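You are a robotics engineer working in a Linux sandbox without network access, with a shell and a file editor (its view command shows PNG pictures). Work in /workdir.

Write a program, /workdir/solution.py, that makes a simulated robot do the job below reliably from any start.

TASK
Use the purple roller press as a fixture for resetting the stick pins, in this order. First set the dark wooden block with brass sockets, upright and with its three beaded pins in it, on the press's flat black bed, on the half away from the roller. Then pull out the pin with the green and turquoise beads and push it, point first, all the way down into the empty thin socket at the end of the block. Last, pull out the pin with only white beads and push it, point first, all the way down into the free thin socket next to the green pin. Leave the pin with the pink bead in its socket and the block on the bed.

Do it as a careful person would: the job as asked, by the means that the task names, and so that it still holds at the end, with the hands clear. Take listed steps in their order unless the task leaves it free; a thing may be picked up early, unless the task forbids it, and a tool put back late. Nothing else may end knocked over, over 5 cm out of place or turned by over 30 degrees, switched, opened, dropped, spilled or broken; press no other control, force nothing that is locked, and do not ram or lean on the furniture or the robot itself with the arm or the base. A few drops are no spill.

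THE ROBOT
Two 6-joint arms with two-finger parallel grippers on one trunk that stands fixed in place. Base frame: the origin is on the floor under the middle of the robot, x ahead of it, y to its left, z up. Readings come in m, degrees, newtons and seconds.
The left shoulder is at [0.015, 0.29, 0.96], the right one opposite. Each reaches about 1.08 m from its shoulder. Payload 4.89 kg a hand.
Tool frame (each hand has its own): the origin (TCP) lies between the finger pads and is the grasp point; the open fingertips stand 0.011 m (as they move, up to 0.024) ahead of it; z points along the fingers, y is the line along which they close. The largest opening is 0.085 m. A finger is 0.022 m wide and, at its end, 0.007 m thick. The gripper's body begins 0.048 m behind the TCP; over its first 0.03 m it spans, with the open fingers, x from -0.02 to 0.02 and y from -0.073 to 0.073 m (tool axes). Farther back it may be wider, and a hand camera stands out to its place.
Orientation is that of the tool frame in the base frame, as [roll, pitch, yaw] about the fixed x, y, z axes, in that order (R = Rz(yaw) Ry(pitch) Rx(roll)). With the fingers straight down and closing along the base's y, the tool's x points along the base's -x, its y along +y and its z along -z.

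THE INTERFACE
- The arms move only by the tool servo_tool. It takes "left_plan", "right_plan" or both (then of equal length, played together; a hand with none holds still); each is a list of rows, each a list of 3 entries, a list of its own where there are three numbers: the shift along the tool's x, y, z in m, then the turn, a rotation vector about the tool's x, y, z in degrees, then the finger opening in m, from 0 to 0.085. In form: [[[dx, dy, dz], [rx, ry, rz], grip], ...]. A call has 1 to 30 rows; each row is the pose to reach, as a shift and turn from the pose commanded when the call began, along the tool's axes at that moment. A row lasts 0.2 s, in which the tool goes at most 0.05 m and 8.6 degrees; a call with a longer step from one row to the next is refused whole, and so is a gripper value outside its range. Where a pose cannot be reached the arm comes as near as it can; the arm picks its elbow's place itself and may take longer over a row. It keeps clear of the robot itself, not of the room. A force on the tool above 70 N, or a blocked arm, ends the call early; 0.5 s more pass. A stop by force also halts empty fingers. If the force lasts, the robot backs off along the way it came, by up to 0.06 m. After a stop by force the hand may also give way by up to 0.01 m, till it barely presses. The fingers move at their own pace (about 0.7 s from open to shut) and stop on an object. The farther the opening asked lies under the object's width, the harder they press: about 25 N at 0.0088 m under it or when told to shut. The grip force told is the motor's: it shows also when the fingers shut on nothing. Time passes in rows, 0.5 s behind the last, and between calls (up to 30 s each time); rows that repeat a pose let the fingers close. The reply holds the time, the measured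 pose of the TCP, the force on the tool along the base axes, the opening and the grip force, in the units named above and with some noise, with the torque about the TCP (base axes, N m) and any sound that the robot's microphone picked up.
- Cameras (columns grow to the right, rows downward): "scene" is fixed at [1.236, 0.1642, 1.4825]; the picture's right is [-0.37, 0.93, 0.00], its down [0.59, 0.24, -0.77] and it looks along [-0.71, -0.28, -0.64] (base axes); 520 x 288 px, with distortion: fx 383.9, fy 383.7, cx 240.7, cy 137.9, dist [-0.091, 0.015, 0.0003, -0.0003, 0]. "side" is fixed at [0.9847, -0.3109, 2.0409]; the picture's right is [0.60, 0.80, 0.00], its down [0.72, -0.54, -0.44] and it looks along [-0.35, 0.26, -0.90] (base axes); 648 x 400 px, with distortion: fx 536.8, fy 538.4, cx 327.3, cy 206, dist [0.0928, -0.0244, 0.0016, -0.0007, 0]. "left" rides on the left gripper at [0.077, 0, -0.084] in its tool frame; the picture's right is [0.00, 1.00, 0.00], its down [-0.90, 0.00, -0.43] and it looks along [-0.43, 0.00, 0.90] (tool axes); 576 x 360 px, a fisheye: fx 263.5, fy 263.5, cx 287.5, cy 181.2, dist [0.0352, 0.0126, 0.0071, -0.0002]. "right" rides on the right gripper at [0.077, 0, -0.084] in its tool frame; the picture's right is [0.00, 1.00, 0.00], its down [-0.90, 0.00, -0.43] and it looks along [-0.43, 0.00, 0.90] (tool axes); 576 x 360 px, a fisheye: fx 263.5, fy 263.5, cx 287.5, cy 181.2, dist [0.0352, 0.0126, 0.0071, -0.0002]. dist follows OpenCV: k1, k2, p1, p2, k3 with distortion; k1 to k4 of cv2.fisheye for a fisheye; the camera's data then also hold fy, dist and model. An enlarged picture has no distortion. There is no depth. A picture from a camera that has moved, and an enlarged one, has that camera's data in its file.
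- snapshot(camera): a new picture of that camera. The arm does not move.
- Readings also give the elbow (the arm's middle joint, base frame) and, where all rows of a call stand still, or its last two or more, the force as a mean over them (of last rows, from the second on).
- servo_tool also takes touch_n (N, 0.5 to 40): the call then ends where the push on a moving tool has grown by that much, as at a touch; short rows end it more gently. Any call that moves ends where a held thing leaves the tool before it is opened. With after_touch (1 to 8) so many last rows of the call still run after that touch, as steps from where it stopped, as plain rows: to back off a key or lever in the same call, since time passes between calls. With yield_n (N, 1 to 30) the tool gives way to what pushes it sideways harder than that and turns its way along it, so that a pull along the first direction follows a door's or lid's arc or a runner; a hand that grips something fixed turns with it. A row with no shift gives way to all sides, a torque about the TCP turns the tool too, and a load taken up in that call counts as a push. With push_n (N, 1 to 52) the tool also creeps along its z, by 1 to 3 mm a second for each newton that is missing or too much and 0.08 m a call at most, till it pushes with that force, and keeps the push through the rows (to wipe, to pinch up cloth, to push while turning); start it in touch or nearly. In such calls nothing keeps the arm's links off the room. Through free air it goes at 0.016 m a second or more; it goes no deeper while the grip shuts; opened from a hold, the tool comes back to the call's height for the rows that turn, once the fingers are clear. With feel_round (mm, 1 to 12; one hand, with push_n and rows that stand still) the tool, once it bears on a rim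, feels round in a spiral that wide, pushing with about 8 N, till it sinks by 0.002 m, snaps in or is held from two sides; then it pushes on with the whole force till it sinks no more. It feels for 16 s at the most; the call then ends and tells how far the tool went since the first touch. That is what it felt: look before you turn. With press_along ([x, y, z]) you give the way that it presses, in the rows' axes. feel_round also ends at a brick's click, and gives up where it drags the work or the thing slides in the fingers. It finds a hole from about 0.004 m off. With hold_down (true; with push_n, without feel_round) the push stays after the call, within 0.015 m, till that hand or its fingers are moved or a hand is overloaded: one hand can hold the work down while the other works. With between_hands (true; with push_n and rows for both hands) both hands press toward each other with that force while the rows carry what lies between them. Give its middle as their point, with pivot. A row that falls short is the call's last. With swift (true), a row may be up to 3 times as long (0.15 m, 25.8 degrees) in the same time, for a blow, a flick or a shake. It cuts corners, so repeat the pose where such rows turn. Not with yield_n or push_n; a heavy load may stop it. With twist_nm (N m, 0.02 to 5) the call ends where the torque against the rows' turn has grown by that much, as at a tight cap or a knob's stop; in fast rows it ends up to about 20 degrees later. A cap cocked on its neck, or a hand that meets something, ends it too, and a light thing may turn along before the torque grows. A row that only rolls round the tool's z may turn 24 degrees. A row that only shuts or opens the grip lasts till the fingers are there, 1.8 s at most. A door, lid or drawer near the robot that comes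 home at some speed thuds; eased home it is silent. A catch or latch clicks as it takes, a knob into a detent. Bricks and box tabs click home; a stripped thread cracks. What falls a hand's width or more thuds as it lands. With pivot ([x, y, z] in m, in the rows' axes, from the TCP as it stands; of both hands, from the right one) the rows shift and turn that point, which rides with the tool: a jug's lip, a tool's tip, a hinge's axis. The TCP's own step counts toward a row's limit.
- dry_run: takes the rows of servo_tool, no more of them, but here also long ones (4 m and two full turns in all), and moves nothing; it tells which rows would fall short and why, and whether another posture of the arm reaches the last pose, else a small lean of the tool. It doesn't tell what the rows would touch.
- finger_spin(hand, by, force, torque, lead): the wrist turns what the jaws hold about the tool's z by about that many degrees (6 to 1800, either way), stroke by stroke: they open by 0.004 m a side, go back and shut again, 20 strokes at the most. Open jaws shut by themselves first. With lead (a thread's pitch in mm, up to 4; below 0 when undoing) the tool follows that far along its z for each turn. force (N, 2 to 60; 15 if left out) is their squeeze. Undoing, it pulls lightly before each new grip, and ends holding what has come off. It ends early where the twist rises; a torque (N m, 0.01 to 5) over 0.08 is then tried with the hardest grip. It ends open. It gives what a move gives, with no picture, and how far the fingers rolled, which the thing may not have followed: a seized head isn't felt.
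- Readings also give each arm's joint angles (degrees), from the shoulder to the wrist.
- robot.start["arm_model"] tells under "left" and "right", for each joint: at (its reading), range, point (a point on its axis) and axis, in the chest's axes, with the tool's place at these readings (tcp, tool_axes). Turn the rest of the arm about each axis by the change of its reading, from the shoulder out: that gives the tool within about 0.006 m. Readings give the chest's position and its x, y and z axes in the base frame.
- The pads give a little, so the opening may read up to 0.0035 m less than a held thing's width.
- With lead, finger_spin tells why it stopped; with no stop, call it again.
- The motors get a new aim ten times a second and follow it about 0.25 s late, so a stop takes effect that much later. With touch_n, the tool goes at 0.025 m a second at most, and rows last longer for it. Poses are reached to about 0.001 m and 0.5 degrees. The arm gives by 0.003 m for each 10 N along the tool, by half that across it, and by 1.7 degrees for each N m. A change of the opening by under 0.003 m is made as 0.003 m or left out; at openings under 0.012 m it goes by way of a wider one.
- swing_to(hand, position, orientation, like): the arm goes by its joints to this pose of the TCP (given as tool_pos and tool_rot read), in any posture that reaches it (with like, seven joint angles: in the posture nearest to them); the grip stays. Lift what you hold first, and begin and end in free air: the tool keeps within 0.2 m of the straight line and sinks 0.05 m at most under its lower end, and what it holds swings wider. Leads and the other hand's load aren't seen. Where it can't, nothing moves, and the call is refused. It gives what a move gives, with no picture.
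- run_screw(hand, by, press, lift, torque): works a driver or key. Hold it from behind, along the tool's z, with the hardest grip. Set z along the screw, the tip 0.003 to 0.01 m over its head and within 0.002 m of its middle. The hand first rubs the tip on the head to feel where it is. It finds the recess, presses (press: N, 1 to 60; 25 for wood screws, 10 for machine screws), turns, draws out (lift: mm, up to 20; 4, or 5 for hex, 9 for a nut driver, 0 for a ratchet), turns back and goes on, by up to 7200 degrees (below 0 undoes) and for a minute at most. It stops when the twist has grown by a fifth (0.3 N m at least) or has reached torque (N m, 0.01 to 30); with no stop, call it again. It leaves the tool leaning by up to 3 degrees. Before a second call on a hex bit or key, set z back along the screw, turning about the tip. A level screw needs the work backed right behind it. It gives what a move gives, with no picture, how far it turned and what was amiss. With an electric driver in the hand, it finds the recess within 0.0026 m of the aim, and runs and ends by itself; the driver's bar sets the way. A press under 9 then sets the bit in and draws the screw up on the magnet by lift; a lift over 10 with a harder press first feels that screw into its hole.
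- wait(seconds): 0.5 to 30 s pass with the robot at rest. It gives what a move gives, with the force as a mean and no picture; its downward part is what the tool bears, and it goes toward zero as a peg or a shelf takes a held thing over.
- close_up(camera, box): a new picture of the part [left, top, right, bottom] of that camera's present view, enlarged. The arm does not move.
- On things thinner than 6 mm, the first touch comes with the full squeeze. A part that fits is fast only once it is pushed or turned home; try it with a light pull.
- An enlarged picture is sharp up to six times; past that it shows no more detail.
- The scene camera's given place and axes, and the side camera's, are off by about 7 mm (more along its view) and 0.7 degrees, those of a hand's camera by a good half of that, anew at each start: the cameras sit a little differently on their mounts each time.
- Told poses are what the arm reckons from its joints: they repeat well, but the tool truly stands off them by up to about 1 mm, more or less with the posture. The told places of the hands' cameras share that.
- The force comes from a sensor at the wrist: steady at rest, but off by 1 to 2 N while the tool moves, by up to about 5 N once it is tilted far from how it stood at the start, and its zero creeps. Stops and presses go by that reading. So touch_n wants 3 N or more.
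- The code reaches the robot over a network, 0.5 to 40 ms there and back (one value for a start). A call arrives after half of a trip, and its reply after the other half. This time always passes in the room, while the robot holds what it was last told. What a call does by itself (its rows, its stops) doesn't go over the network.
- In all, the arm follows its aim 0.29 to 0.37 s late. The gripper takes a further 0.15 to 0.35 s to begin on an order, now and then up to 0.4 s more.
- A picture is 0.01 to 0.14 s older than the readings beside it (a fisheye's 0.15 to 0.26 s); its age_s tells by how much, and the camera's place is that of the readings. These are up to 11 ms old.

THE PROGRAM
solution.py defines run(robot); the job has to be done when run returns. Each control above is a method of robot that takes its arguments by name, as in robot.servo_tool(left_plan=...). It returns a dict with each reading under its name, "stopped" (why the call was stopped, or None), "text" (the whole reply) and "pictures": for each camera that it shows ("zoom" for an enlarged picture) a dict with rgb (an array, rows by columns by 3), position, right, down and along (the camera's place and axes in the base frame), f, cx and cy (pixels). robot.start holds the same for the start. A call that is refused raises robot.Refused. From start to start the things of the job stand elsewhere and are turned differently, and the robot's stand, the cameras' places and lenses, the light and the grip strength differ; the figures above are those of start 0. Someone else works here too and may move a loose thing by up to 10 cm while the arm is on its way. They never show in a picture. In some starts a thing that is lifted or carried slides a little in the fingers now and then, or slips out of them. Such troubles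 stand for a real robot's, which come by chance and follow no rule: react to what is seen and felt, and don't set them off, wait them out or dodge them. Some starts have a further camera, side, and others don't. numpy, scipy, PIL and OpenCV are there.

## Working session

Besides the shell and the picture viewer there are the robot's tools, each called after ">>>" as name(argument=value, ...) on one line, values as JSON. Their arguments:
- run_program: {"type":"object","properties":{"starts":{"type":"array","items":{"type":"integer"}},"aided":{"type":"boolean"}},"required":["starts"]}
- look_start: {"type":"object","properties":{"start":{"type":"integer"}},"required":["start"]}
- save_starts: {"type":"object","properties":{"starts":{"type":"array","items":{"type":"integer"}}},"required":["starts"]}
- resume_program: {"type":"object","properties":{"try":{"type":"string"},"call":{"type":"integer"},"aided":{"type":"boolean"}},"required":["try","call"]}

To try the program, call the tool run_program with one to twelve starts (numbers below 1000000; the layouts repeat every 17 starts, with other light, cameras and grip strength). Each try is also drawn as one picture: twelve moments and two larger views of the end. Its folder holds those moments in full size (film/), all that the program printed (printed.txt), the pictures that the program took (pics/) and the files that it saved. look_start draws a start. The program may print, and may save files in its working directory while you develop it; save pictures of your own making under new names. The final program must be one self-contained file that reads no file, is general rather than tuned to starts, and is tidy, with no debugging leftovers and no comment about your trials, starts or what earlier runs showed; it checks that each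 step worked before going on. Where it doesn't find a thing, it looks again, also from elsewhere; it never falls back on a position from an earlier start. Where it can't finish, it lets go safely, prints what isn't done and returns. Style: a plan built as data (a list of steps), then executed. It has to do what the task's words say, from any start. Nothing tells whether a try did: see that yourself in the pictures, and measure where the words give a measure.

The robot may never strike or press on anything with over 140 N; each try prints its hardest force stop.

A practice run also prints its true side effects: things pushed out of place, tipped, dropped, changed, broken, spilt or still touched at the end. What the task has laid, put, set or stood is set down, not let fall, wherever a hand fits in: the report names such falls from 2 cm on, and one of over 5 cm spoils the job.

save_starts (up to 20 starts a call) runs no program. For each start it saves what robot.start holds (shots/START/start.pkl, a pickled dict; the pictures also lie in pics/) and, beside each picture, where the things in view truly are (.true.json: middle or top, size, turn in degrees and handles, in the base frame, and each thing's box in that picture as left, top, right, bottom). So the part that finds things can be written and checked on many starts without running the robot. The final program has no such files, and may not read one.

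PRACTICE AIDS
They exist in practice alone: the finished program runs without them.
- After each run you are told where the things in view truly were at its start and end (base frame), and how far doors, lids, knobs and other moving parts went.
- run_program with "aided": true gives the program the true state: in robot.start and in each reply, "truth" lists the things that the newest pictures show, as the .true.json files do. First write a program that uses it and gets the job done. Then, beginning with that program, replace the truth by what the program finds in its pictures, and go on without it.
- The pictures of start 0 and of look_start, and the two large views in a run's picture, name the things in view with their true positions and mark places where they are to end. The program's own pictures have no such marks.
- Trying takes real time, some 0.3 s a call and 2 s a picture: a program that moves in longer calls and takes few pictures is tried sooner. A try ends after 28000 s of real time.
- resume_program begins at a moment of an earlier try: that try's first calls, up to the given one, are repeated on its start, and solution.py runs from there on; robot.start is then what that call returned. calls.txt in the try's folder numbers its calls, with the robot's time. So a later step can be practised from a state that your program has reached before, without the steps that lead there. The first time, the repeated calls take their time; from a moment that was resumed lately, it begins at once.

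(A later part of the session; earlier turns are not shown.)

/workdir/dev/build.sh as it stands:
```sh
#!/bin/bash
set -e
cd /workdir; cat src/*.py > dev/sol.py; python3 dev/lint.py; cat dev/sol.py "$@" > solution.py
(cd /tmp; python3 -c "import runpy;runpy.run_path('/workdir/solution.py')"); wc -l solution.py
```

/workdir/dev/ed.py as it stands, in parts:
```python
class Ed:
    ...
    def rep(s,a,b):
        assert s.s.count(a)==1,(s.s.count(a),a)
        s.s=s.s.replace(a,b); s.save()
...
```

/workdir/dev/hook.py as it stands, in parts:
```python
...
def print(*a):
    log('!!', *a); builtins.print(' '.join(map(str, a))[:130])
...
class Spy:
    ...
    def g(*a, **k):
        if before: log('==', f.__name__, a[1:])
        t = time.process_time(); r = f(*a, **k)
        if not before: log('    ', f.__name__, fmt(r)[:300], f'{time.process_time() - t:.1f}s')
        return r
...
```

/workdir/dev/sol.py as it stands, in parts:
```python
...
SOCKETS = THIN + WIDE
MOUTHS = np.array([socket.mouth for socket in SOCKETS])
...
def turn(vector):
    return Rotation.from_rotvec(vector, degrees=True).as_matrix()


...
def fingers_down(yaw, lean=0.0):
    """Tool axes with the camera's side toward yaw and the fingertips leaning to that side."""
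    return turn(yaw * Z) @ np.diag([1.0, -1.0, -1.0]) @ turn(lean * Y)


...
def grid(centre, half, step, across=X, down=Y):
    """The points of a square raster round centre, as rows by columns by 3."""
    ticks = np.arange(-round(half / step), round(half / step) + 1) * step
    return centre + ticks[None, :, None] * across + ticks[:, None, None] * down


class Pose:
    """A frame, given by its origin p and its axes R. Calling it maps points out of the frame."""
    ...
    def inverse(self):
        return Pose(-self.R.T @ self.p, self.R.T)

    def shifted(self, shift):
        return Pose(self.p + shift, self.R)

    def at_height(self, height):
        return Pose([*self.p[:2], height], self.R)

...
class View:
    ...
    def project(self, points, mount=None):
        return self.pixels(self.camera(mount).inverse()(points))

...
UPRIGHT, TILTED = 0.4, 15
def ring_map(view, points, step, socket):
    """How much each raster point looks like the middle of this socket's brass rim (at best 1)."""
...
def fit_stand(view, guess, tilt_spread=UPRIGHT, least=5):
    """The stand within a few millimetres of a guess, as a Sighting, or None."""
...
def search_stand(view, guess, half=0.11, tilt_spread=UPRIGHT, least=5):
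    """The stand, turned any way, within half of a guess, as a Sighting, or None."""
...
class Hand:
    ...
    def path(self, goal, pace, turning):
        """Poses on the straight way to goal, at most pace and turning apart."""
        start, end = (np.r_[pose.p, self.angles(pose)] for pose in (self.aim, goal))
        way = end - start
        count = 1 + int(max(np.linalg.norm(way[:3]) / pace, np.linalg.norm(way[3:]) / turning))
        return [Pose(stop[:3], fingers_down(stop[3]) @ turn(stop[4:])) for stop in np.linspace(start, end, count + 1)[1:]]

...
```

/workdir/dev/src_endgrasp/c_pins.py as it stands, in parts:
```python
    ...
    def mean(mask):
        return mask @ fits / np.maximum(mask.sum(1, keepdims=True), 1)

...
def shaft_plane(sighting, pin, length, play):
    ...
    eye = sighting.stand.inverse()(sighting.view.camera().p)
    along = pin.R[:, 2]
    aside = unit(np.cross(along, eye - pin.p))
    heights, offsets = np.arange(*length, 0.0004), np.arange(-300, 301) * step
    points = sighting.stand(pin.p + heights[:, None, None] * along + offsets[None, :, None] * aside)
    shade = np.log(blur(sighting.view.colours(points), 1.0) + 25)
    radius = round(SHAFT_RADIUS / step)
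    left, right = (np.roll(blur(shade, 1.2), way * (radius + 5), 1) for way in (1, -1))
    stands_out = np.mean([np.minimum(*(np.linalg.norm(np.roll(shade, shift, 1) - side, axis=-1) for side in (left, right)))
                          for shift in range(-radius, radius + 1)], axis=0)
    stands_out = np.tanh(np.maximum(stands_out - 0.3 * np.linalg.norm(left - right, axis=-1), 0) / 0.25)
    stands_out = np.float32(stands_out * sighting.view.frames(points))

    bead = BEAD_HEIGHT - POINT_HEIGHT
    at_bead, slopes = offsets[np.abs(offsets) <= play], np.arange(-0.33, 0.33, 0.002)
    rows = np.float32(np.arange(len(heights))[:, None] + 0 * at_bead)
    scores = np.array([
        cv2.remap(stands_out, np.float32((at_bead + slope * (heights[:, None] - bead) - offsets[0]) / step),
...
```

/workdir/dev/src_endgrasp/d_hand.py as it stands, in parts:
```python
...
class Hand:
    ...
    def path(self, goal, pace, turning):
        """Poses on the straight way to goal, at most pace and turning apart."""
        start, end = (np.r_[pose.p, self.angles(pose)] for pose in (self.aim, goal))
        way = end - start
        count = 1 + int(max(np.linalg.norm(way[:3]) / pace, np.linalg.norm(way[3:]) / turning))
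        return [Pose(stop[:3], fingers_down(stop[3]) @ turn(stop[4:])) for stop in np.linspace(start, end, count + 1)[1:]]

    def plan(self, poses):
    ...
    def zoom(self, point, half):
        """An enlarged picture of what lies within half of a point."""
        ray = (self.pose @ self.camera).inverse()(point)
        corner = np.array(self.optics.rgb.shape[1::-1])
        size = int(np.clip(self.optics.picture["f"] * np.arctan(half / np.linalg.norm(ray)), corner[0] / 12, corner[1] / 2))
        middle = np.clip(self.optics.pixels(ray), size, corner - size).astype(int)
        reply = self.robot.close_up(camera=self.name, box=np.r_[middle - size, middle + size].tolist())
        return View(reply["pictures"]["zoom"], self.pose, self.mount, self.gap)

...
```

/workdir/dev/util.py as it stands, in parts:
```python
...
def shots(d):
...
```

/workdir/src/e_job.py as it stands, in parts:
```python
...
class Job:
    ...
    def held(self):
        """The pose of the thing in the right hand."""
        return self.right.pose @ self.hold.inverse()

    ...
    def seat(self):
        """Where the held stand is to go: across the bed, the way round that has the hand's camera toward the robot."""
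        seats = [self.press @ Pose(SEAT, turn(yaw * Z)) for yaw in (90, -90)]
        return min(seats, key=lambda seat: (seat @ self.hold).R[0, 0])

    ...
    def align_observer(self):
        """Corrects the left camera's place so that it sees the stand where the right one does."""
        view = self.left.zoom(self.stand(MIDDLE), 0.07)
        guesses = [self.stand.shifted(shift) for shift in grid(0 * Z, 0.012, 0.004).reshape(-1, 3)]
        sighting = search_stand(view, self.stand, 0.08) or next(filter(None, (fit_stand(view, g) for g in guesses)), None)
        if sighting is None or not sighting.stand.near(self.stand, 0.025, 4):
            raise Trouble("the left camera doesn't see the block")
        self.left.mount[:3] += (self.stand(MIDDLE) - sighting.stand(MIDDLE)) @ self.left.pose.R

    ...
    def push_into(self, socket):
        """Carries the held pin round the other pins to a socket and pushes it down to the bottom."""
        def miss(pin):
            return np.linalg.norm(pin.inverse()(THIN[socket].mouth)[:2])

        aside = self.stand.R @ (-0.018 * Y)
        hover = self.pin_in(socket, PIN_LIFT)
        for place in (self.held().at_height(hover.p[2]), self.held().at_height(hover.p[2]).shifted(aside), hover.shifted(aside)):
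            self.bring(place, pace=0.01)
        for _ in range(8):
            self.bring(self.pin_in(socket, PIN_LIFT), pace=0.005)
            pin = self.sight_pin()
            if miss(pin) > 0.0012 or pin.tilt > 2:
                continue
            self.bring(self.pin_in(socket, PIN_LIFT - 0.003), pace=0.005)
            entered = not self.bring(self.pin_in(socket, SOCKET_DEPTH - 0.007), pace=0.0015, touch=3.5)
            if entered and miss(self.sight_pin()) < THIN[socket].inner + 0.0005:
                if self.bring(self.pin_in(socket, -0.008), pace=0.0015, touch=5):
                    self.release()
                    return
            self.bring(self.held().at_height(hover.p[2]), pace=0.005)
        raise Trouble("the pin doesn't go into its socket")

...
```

```bash
cd /workdir; for s in 262 270; do echo == $s; grep -v "close_up\|snapshot\|^     head" runs/016_start$s/log.txt | grep -B8 -A6 "!! Could not carry" | cut -c1-130;  done; python3 dev/stats.py 016 013
```

```text
== 262
  #44 67.1 r [0.5796, 0.0277, 0.8473] [-179.9, -15.5, -31.5] F [-0.4, 0.4, -1.3] gap 0.0129 
     fit_stand S[0, 1, 2, 3, 4, 5, 6] P[0.5885 0.0229 0.8038] y-122.1 t3.1 0.2s
  #46 72.0 r [0.5979, 0.0317, 0.8477] [-179.6, -18.8, -134.2] F [-0.2, -0.2, -0.7] gap 0.0129 
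     fit_stand S[0, 1, 3, 4, 6] P[0.5888 0.0223 0.8049] y135.2 t0.6 0.1s
  #48 74.2 r [0.5671, 0.1124, 0.8729] [-179.8, -18.3, -134.2] F [0.2, -0.6, -1.0] gap 0.0129 
     fit_stand S[0, 1, 2, 3, 4, 6] P[0.5581 0.1034 0.8301] y135.3 t0.3 0.1s
     fit_press P[0.6108 0.162  0.8122] y44.5 t0.0 1.2s
  #51 77.4 r [0.6333, 0.1786, 0.8725] [-179.4, -18.0, -134.6] F [-0.3, 0.0, -0.3] gap 0.0129 
!! Could not carry the block to the press: the right hand fell short of its aim
  #52 80.2 r [0.6335, 0.1784, 0.8556] [-179.4, -18.0, -134.6] F [-0.1, 0.3, -0.5] gap 0.0129 stopped in row 12 (right hand): the f
  #53 82.1 r [0.6336, 0.1784, 0.8557] [-179.3, -18.1, -134.6] F [0.1, -0.3, 0.8] gap 0.0218 
  #54 dry right hand would fall short: row 1 (row 1: joint 3 at its end (1 is at the shoulder); short by 0.02 m and 0.0 degrees; n
  #56 84.4 r [0.626, 0.1711, 0.9054] [-179.4, -18.0, -134.6] F [-0.3, 0.1, 0.5] gap 0.0218 
  #57 dry right hand would fall short: row 1 (row 1: joint 3 at its end (1 is at the shoulder); short by 0.061 m and 0.0 degrees; 
  #58 dry right hand would fall short: row 1 (row 1: joint 3 at its end (1 is at the shoulder); short by 0.041 m and 0.0 degrees; 
== 270
  #39 61.9 r [0.6599, -0.1119, 0.8025] [179.7, -15.0, 61.0] F [0.2, 0.0, 0.6] gap 0.0216 
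     fit_stand S[0, 1, 2, 3, 4, 5] P[ 0.6652 -0.1016  0.7605] y-28.9 t0.3 0.1s
  #41 64.0 r [0.6601, -0.1119, 0.8026] [-179.8, -14.8, 60.9] F [-0.2, -0.4, -0.2] gap 0.013 
== carry_stand ()
     fit_press P[0.6087 0.1499 0.812 ] y44.7 t0.0 1.1s
  #43 66.8 r [0.6601, -0.1118, 0.847] [-179.8, -14.8, 60.9] F [0.1, -0.4, -1.1] gap 0.013 
     fit_stand S[0, 1, 2, 3, 4, 6] P[ 0.6657 -0.1019  0.8048] y-28.9 t0.3 0.1s
  #45 69.1 r [0.5853, 0.0105, 0.8475] [180.0, -14.8, 60.9] F [0.6, -0.7, 0.3] gap 0.0 stopped in row 9 (right hand): the held thin
!! Could not carry the block to the press: stopped in row 9 (right hand): the held thing left the tool; the commanded pose is now 
  #46 70.9 r [0.5851, 0.0107, 0.8475] [-179.9, -14.8, 60.9] F [0.1, -0.5, 0.0] gap 0.022 
  #48 73.2 r [0.585, 0.0107, 0.8978] [-179.9, -14.8, 60.9] F [0.5, -0.2, 0.6] gap 0.022 
  #50 75.3 r [0.5855, 0.0104, 0.9857] [-179.9, -14.8, 60.9] F [0.9, -0.6, 0.0] gap 0.022 
== survey ()
  #52 76.8 l [0.5972, 0.3378, 1.1204] [179.7, 33.0, 104.9] F [0.0, -0.4, -1.7] gap 0.0853 
  #53 80.6 l [0.5799, 0.5601, 1.1199] [179.8, 0.0, 179.9] F [-0.4, -0.1, 0.2] gap 0.0853 
--
     fit_stand S[0, 1, 2, 3, 6] P[0.5896 0.0209 0.8042] y-39.8 t0.3 0.1s
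  #92 145.7 r [0.5966, 0.0269, 0.8467] [179.8, -14.9, -158.8] F [0.7, -0.4, -1.2] gap 0.013 
  #93 147.5 r [0.5984, 0.0294, 0.8466] [-179.8, -14.7, -135.4] F [0.2, -1.0, -1.3] gap 0.013 
     fit_stand S[0, 1, 2, 3] P[0.5888 0.0206 0.8046] y134.9 t0.6 0.1s
  #95 149.8 r [0.5679, 0.1116, 0.8714] [-179.8, -15.2, -135.8] F [-0.1, -1.0, -0.9] gap 0.013 
     fit_stand S[0, 1, 2, 3] P[0.5581 0.1024 0.8296] y134.4 t0.1 0.1s
     fit_press P[0.609  0.1495 0.812 ] y45.3 t0.0 1.0s
  #98 152.8 r [0.6437, 0.1862, 0.8715] [-179.8, -15.2, -135.8] F [0.7, -0.7, -0.8] gap 0.013 
!! Could not carry the block to the press: the right hand fell short of its aim
  #99 155.7 r [0.6437, 0.1861, 0.8544] [-179.8, -15.2, -135.8] F [0.1, -0.7, -0.1] gap 0.013 stopped in row 12 (right hand): the f
  #100 157.5 r [0.6437, 0.1861, 0.8544] [-179.8, -15.2, -135.8] F [0.3, -0.5, -0.4] gap 0.0223 
  #101 dry right hand would fall short: row 1 (row 1: joint 3 at its end (1 is at the shoulder); short by 0.02 m and 0.0 degrees; 
  #103 159.8 r [0.637, 0.1785, 0.9047] [-179.8, -15.2, -135.8] F [0.6, 0.1, -0.5] gap 0.022 
  #104 dry right hand would fall short: row 1 (row 1: joint 3 at its end (1 is at the shoulder); short by 0.062 m and 0.0 degrees;
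  #105 dry right hand would fall short: row 1 (row 1: joint 3 at its end (1 is at the shoulder); short by 0.041 m and 0.0 degrees;
013_start0 tab 0.744 looks 1 cal ('0.7601', '0.00006') head 0.85/0.17 shaft 0.97 0.76 none 0 few 5 sag [1.8] pins 0.4/3 0.6/0 0.9/1* 0.8/4 0.5/0 0.0/0* !! 0
013_start212 tab 0.762 looks 2 cal ('0.76', '0.00015') head 0.82/0.28 shaft 0.93 0.74 none 0 few 5 sag [4.0] pins 1.2/4 0.7/0 0.7/0* 1.2/4 0.4/0 0.4/1* !! 1
013_start3 tab 0.762 looks 1 cal ('0.7608', '0.00005') head 0.86/0.17 shaft 0.98 0.79 none 0 few 5 sag [2.1, 4.1, 1.4] pins 1.4/4 0.5/0 0.8/1* 1.3/4 0.4/0 0.2/0* !! 0
013_start5 tab 0.756 looks 1 cal ('0.7604', '0.00011') head 0.75/0.06 shaft 0.78 0.73 none 0 few 5 sag [2.7] pins 0.9/4 0.3/0 0.6/0* 1.3/4 0.3/0 0.2/1* !! 0
016_start257 tab 0.762 looks 1 cal ('0.7596', '0.00016') head 0.73/0.15 shaft 0.96 0.69 none 0 few 5 sag [] pins 0.8/4 0.7/0 0.4/0* 0.4/5 0.4/0 0.4/0* !! 0
016_start258 tab 0.768 looks 1 cal ('0.7593', '0.00005') head 0.70/0.21 shaft 0.99 0.72 none 0 few 4 sag [] pins 0.3/3 0.4/0 0.2/0* 0.3/2 0.2/0 0.2/0* !! 0
016_start261 tab 0.756 looks 1 cal ('0.7601', '0.00009') head 0.77/0.24 shaft 0.97 0.76 none 0 few 6 sag [] pins 0.6/1 0.6/0* 0.3/1 0.3/0* !! 0
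016_start262 tab 0.756 looks 2 cal ('0.7602', '0.00013') head 0.86/0.18 shaft 0.82 0.64 none 0 few 4 sag [3.1] pins 1.3/4 0.4/0 0.6/0* 1.2/1 0.1/0 0.4/0* !! 1
016_start267 tab 0.750 looks 1 cal ('0.7606', '0.00005') head 0.79/0.27 shaft 0.94 0.65 none 0 few 5 sag [] pins 1.2/1 0.1/0 0.3/0* 1.1/3 0.3/0 0.9/0* !! 0
016_start270 tab 0.768 looks 3 cal ('0.76', '0.00004') head 0.82/0.18 shaft 0.84 0.7 none 0 few 4 sag [] pins 0.5/4 0.5/0 0.4/0* 0.6/4 0.6/0 0.8/0* !! 2
```

```bash
cd /workdir; python3 - <<'EOF'
import sys; sys.path.insert(0,'dev')
from util import *
ims=[]
for d in ('runs/016_start270','runs/013_start3'):
    S=[s for s in shots(d) if s['step']=='carry_stand' and s['gap']<0.03]
    for s in S[-5:] if '013' in d else S[:5]:
        v=s['view'](); held=v.tool@s['hold'].inverse(); g=fit_stand(v,held,TILTED,4)
        st=g.stand if g else held
        sc=[]
        for k in SOCKETS:
            pts=st(grid(k.mouth,k.outer+0.005,0.00012)); m=ring_map(v,pts,0.00012,k); m*=np.linalg.norm(pts-st(k.mouth),axis=-1)<0.0035; sc.append(m.max())
        print(d,s['n'],np.array(sc),g and list(map(int,g.sockets)))
        im=np.uint8(v.rgb[...,::-1]).copy()
        for p in v.project(st(MOUTHS)): cv2.circle(im,tuple(map(int,p)),2,(0,255,0),-1)
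        ims.append(cv2.resize(im,(340,340),interpolation=cv2.INTER_AREA))
cv2.imwrite('dev/m.jpg',np.vstack([np.hstack(ims[:5]),np.hstack(ims[5:10])]))
EOF
```

```text
runs/016_start270 44 [0.85 0.85 0.82 0.93 0.81 0.24 0.5 ] [0, 1, 2, 3, 4, 6]
runs/016_start270 89 [0.85 0.81 0.88 0.95 0.2  0.2  0.54] [0, 1, 2, 3, 6]
runs/016_start270 91 [0.85 0.79 0.87 0.95 0.18 0.17 0.55] [0, 1, 2, 3, 6]
runs/016_start270 94 [0.87 0.89 0.82 0.87 0.39 0.3  0.27] [0, 1, 2, 3]
runs/016_start270 96 [0.89 0.9  0.77 0.86 0.41 0.42 0.2 ] [0, 1, 2, 3]
runs/013_start3 43 [0.76 0.82 0.86 0.97 0.89 0.92 0.93] [0, 1, 2, 3, 4, 5, 6]
runs/013_start3 45 [0.72 0.89 0.86 0.91 0.76 0.92 0.87] [0, 1, 2, 3, 4, 5, 6]
runs/013_start3 48 [0.88 0.9  0.78 0.97 0.94 0.63 0.97] [0, 1, 2, 3, 4, 5, 6]
runs/013_start3 50 [0.8  0.87 0.77 0.97 0.95 0.43 0.98] [0, 1, 2, 3, 4, 6]
runs/013_start3 53 [0.84 0.52 0.19 0.98 0.88 0.45 0.96] [0, 1, 3, 4, 6]
```

View /workdir/dev/m.jpg

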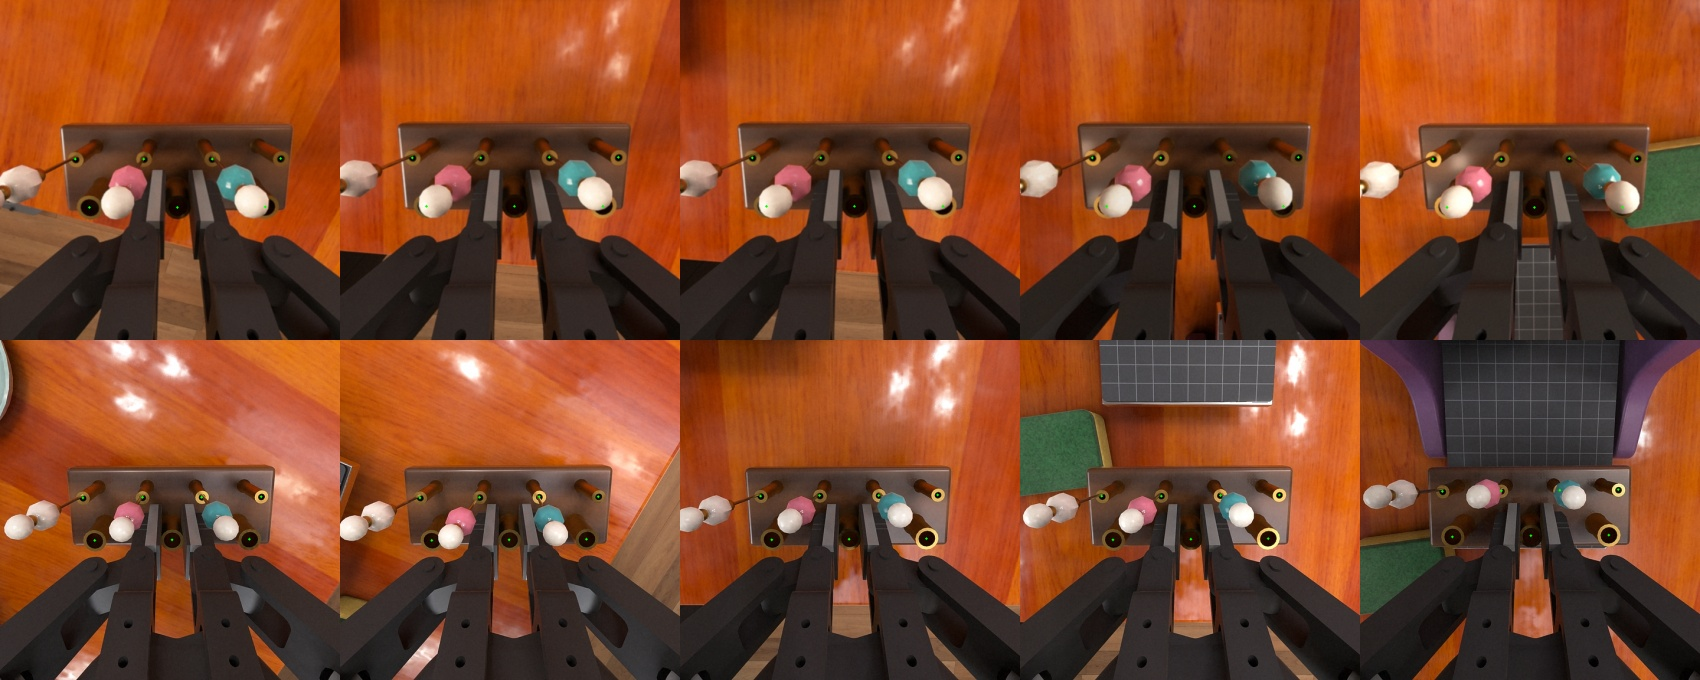

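```bash
cd /workdir; python3 - <<'EOF'
import sys; sys.path.insert(0,'dev')
from util import *
for d in sorted(glob.glob('runs/016*')+glob.glob('runs/013*')+glob.glob('runs/010*')+glob.glob('runs/009*')):
    s=shots(d)[1]; v=s['view'](); c=v.tool.inverse()@v.told
    s0=shots(d)[0]; v0=s0['view'](); c0=v0.tool.inverse()@v0.told
    print(d[5:],c.p*1000,c.R[:,2],round(v.picture['f']),v.picture.get('model'),v.rgb.shape,'| L',c0.p*1000)
EOF
```

```text
009_start205 [ 76.2    0.02 -84.4 ] [-0.43  0.    0.9 ] 264 fisheye (360, 576, 3) | L [ 75.6  -0.9 -84.8]
009_start206 [ 77.4   0.  -84.7] [-0.43  0.    0.9 ] 264 fisheye (360, 576, 3) | L [ 77.7   0.9 -85.2]
009_start207 [ 76.7    0.33 -84.8 ] [-0.43 -0.    0.9 ] 264 fisheye (360, 576, 3) | L [ 75.85  -0.07 -84.63]
009_start208 [ 77.35  -0.36 -85.04] [-0.43 -0.    0.9 ] 264 fisheye (360, 576, 3) | L [ 78.3   0.8 -84.7]
009_start209 [ 77.2  -0.5 -84.7] [-0.43  0.    0.9 ] 264 fisheye (360, 576, 3) | L [ 77.8   0.4 -84.8]
009_start210 [ 76.6   0.3 -84.7] [-0.43  0.    0.9 ] 264 fisheye (360, 576, 3) | L [ 76.   -0.7 -84.8]
009_start211 [ 76.2   0.1 -84.3] [-0.43  0.    0.9 ] 264 fisheye (360, 576, 3) | L [ 76.9  -1.4 -84.8]
009_start212 [ 76.2   -0.33 -85.1 ] [-0.43 -0.    0.9 ] 264 fisheye (360, 576, 3) | L [ 77.15  -1.8  -85.03]
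009_start213 [ 76.3  -0.6 -84.8] [-0.43  0.    0.9 ] 264 fisheye (360, 576, 3) | L [ 77.8   -1.35 -84.8 ]
009_start214 [ 76.1   0.  -84.7] [-0.43  0.    0.9 ] 264 fisheye (360, 576, 3) | L [ 76.3  -0.4 -84.9]
010_start215 [ 76.1   -0.47 -84.9 ] [-0.43 -0.    0.9 ] 264 fisheye (360, 576, 3) | L [ 76.25  -1.5  -84.97]
010_start216 [ 76.75  -0.4  -84.83] [-0.43  0.    0.9 ] 264 fisheye (360, 576, 3) | L [ 76.6   -1.27 -84.7 ]
010_start217 [ 76.   -0.6 -84.6] [-0.43 -0.    0.9 ] 264 fisheye (360, 576, 3) | L [ 76.75  -1.43 -84.97]
010_start218 [ 77.5  -0.4 -84.8] [-0.43 -0.    0.9 ] 264 fisheye (360, 576, 3) | L [ 78.1   0.7 -84.8]
010_start219 [ 76.6   0.3 -84.5] [-0.43  0.    0.9 ] 264 fisheye (360, 576, 3) | L [ 75.55   0.97 -84.73]
010_start220 [ 77.   -0.4 -84.3] [-0.43 -0.    0.9 ] 264 fisheye (360, 576, 3) | L [ 77.85   0.32 -85.06]
010_start222 [ 77.4   -0.31 -85.1 ] [-0.43  0.    0.9 ] 264 fisheye (360, 576, 3) | L [ 77.75   1.44 -85.16]
010_start226 [ 76.6    0.57 -84.9 ] [-0.43 -0.    0.9 ] 264 fisheye (360, 576, 3) | L [ 75.8   -0.14 -84.7 ]
013_start0 [ 77.2   0.2 -84.7] [-0.43  0.    0.9 ] 264 fisheye (360, 576, 3) | L [ 76.6   1.6 -84.8]
013_start212 [ 76.5   -0.83 -85.2 ] [-0.43 -0.    0.9 ] 264 fisheye (360, 576, 3) | L [ 77.45  -1.6  -84.54]
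013_start3 [ 76.95  -0.6  -84.83] [-0.43  0.    0.9 ] 264 fisheye (360, 576, 3) | L [ 77.85  -0.25 -84.84]
013_start5 [ 77.4   0.  -84.9] [-0.43  0.    0.9 ] 264 fisheye (360, 576, 3) | L [ 77.     1.15 -84.7 ]
016_start257 [ 76.75  -0.37 -84.87] [-0.43 -0.    0.9 ] 264 fisheye (360, 576, 3) | L [ 76.4  -1.  -84.7]
016_start258 [ 76.4  -0.6 -85.1] [-0.43  0.    0.9 ] 264 fisheye (360, 576, 3) | L [ 77.55  -1.75 -84.86]
016_start261 [ 77.05   0.33 -84.67] [-0.43 -0.    0.9 ] 264 fisheye (360, 576, 3) | L [ 75.9   0.8 -85. ]
016_start262 [ 77.     0.38 -84.9 ] [-0.43 -0.    0.9 ] 264 fisheye (360, 576, 3) | L [ 75.9    0.83 -84.6 ]
016_start267 [ 76.5   -0.37 -84.9 ] [-0.43  0.    0.9 ] 264 fisheye (360, 576, 3) | L [ 77.2  -1.1 -84.6]
016_start270 [ 77.2   -0.77 -84.9 ] [-0.43 -0.    0.9 ] 264 fisheye (360, 576, 3) | L [ 78.1   0.3 -84.8]
```

```bash
cd /workdir; for d in runs/009* runs/010* runs/013* runs/016*; do n=${d##*start}; echo -n "$n L$((n%17)): "; grep -A2 "== insert_pin" $d/log.txt | grep -o "gap [0-9.]*" | uniq | tr '\n' ' '; echo; done | sort -t L -k2 -n | column -c 160; cat dev/depth.py | head -30; python3 dev/depth.py 016
```

```text
import sys,re,glob,numpy as np
for d in sorted(sum((glob.glob('runs/'+a+'*') for a in sys.argv[1:]),[])):
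    step=None;o=d[5:]+' ';z0=None
    for l in open(d+'/log.txt'):
        if l.startswith('=='): step=l.split()[1]; z0=None if step=='pull_pin' else z0
        m=re.match(r'  #\d+ [\d.]+ r \[.*?, .*?, (.*?)\].*F \[.*, (.*?)\] gap ([\d.]+) (.*)',l)
        if m:
            if step=='pull_pin' and float(m[3])<0.012 and z0 is None: z0=float(m[1]); g0=m[3]
            if step=='insert_pin' and m[4]: o+=f' {1000*(float(m[1])-z0):+.1f}mm gap {g0[4:]}->{m[3][4:]};'
    print(o)
016_start257  -0.3mm gap 86->86; -0.2mm gap 94->86;
016_start258  -0.3mm gap 93->87; -0.3mm gap 93->87;
016_start261  -0.6mm gap 88->92; +0.0mm gap 92->92;
016_start262  +1.2mm gap 9->86; +0.2mm gap 94->94;
016_start267  -0.1mm gap 92->92; -0.4mm gap 92->92;
016_start270  -0.5mm gap 94->94; +0.0mm gap 94->94;bash: column: command not found
```

```bash
cd /workdir; grep -h fit_mount runs/016_start270/log.txt runs/013_start3/log.txt | cut -c1-100; cd dev; python3 - <<'EOF'
from ed import Ed
e=Ed('e_job.py')
e.rep('''across the bed, the way round that has the hand's camera toward the robot."""''','''across the bed, the way round that has the hand leaning to the right."""''')
e.rep('min(seats, key=lambda seat: (seat @ self.hold).R[0, 0])','max(seats, key=lambda seat: (seat @ self.hold).R[1, 2])')
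e.rep('''        guesses = [self.stand.shifted(shift) for shift in grid(0 * Z, 0.012, 0.004).reshape(-1, 3)]
        sighting = search_stand(view, self.stand, 0.08) or next(filter(None, (fit_stand(view, g) for g in guesses)), None)
''','''        fits = (fit_stand(view, self.stand.shifted(shift)) for shift in grid(0 * Z, 0.012, 0.004).reshape(-1, 3))
        sighting = search_stand(view, self.stand, 0.08) or next(filter(None, fits), None)
''')
e.rep('''        for place in (self.held().at_height(hover.p[2]), self.held().at_height(hover.p[2]).shifted(aside), hover.shifted(aside)):
''','''        start = self.held().at_height(hover.p[2])
        for place in (start, start.shifted(aside), hover.shifted(aside)):
''')
e=Ed('d_hand.py')
e.rep('''        return [Pose(stop[:3], fingers_down(stop[3]) @ turn(stop[4:])) for stop in np.linspace(start, end, count + 1)[1:]]
''','''        stops = np.linspace(start, end, count + 1)[1:]
        return [Pose(stop[:3], fingers_down(stop[3]) @ turn(stop[4:])) for stop in stops]
''')
e.rep('''        size = int(np.clip(self.optics.picture["f"] * np.arctan(half / np.linalg.norm(ray)), corner[0] / 12, corner[1] / 2))
''','''        wanted = self.optics.picture["f"] * np.arctan(half / np.linalg.norm(ray))
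        size = int(np.clip(wanted, corner[0] / 12, corner[1] / 2))
''')
e=Ed('c_pins.py')
e.rep('''    stands_out = np.mean([np.minimum(*(np.linalg.norm(np.roll(shade, shift, 1) - side, axis=-1) for side in (left, right)))
''','''    stands_out = np.mean([np.linalg.norm(np.roll(shade, shift, 1) - [left, right], axis=-1).min(0)
''')
EOF
./build.sh dev/hook.py
```

```text
     fit_mount ([-0.0026 -0.0025  0.0102  0.0962  0.0217  0.0398], P[ 0.6644 -0.1014  0.76  ] y-29.0
     fit_mount ([ 0.0025 -0.0016 -0.0038 -0.0556  0.0237  0.0768], P[ 0.7669 -0.1217  0.7608] y-109.
undefined {'trouble'} set()
unused {'run'}
long []
1128 solution.py
```

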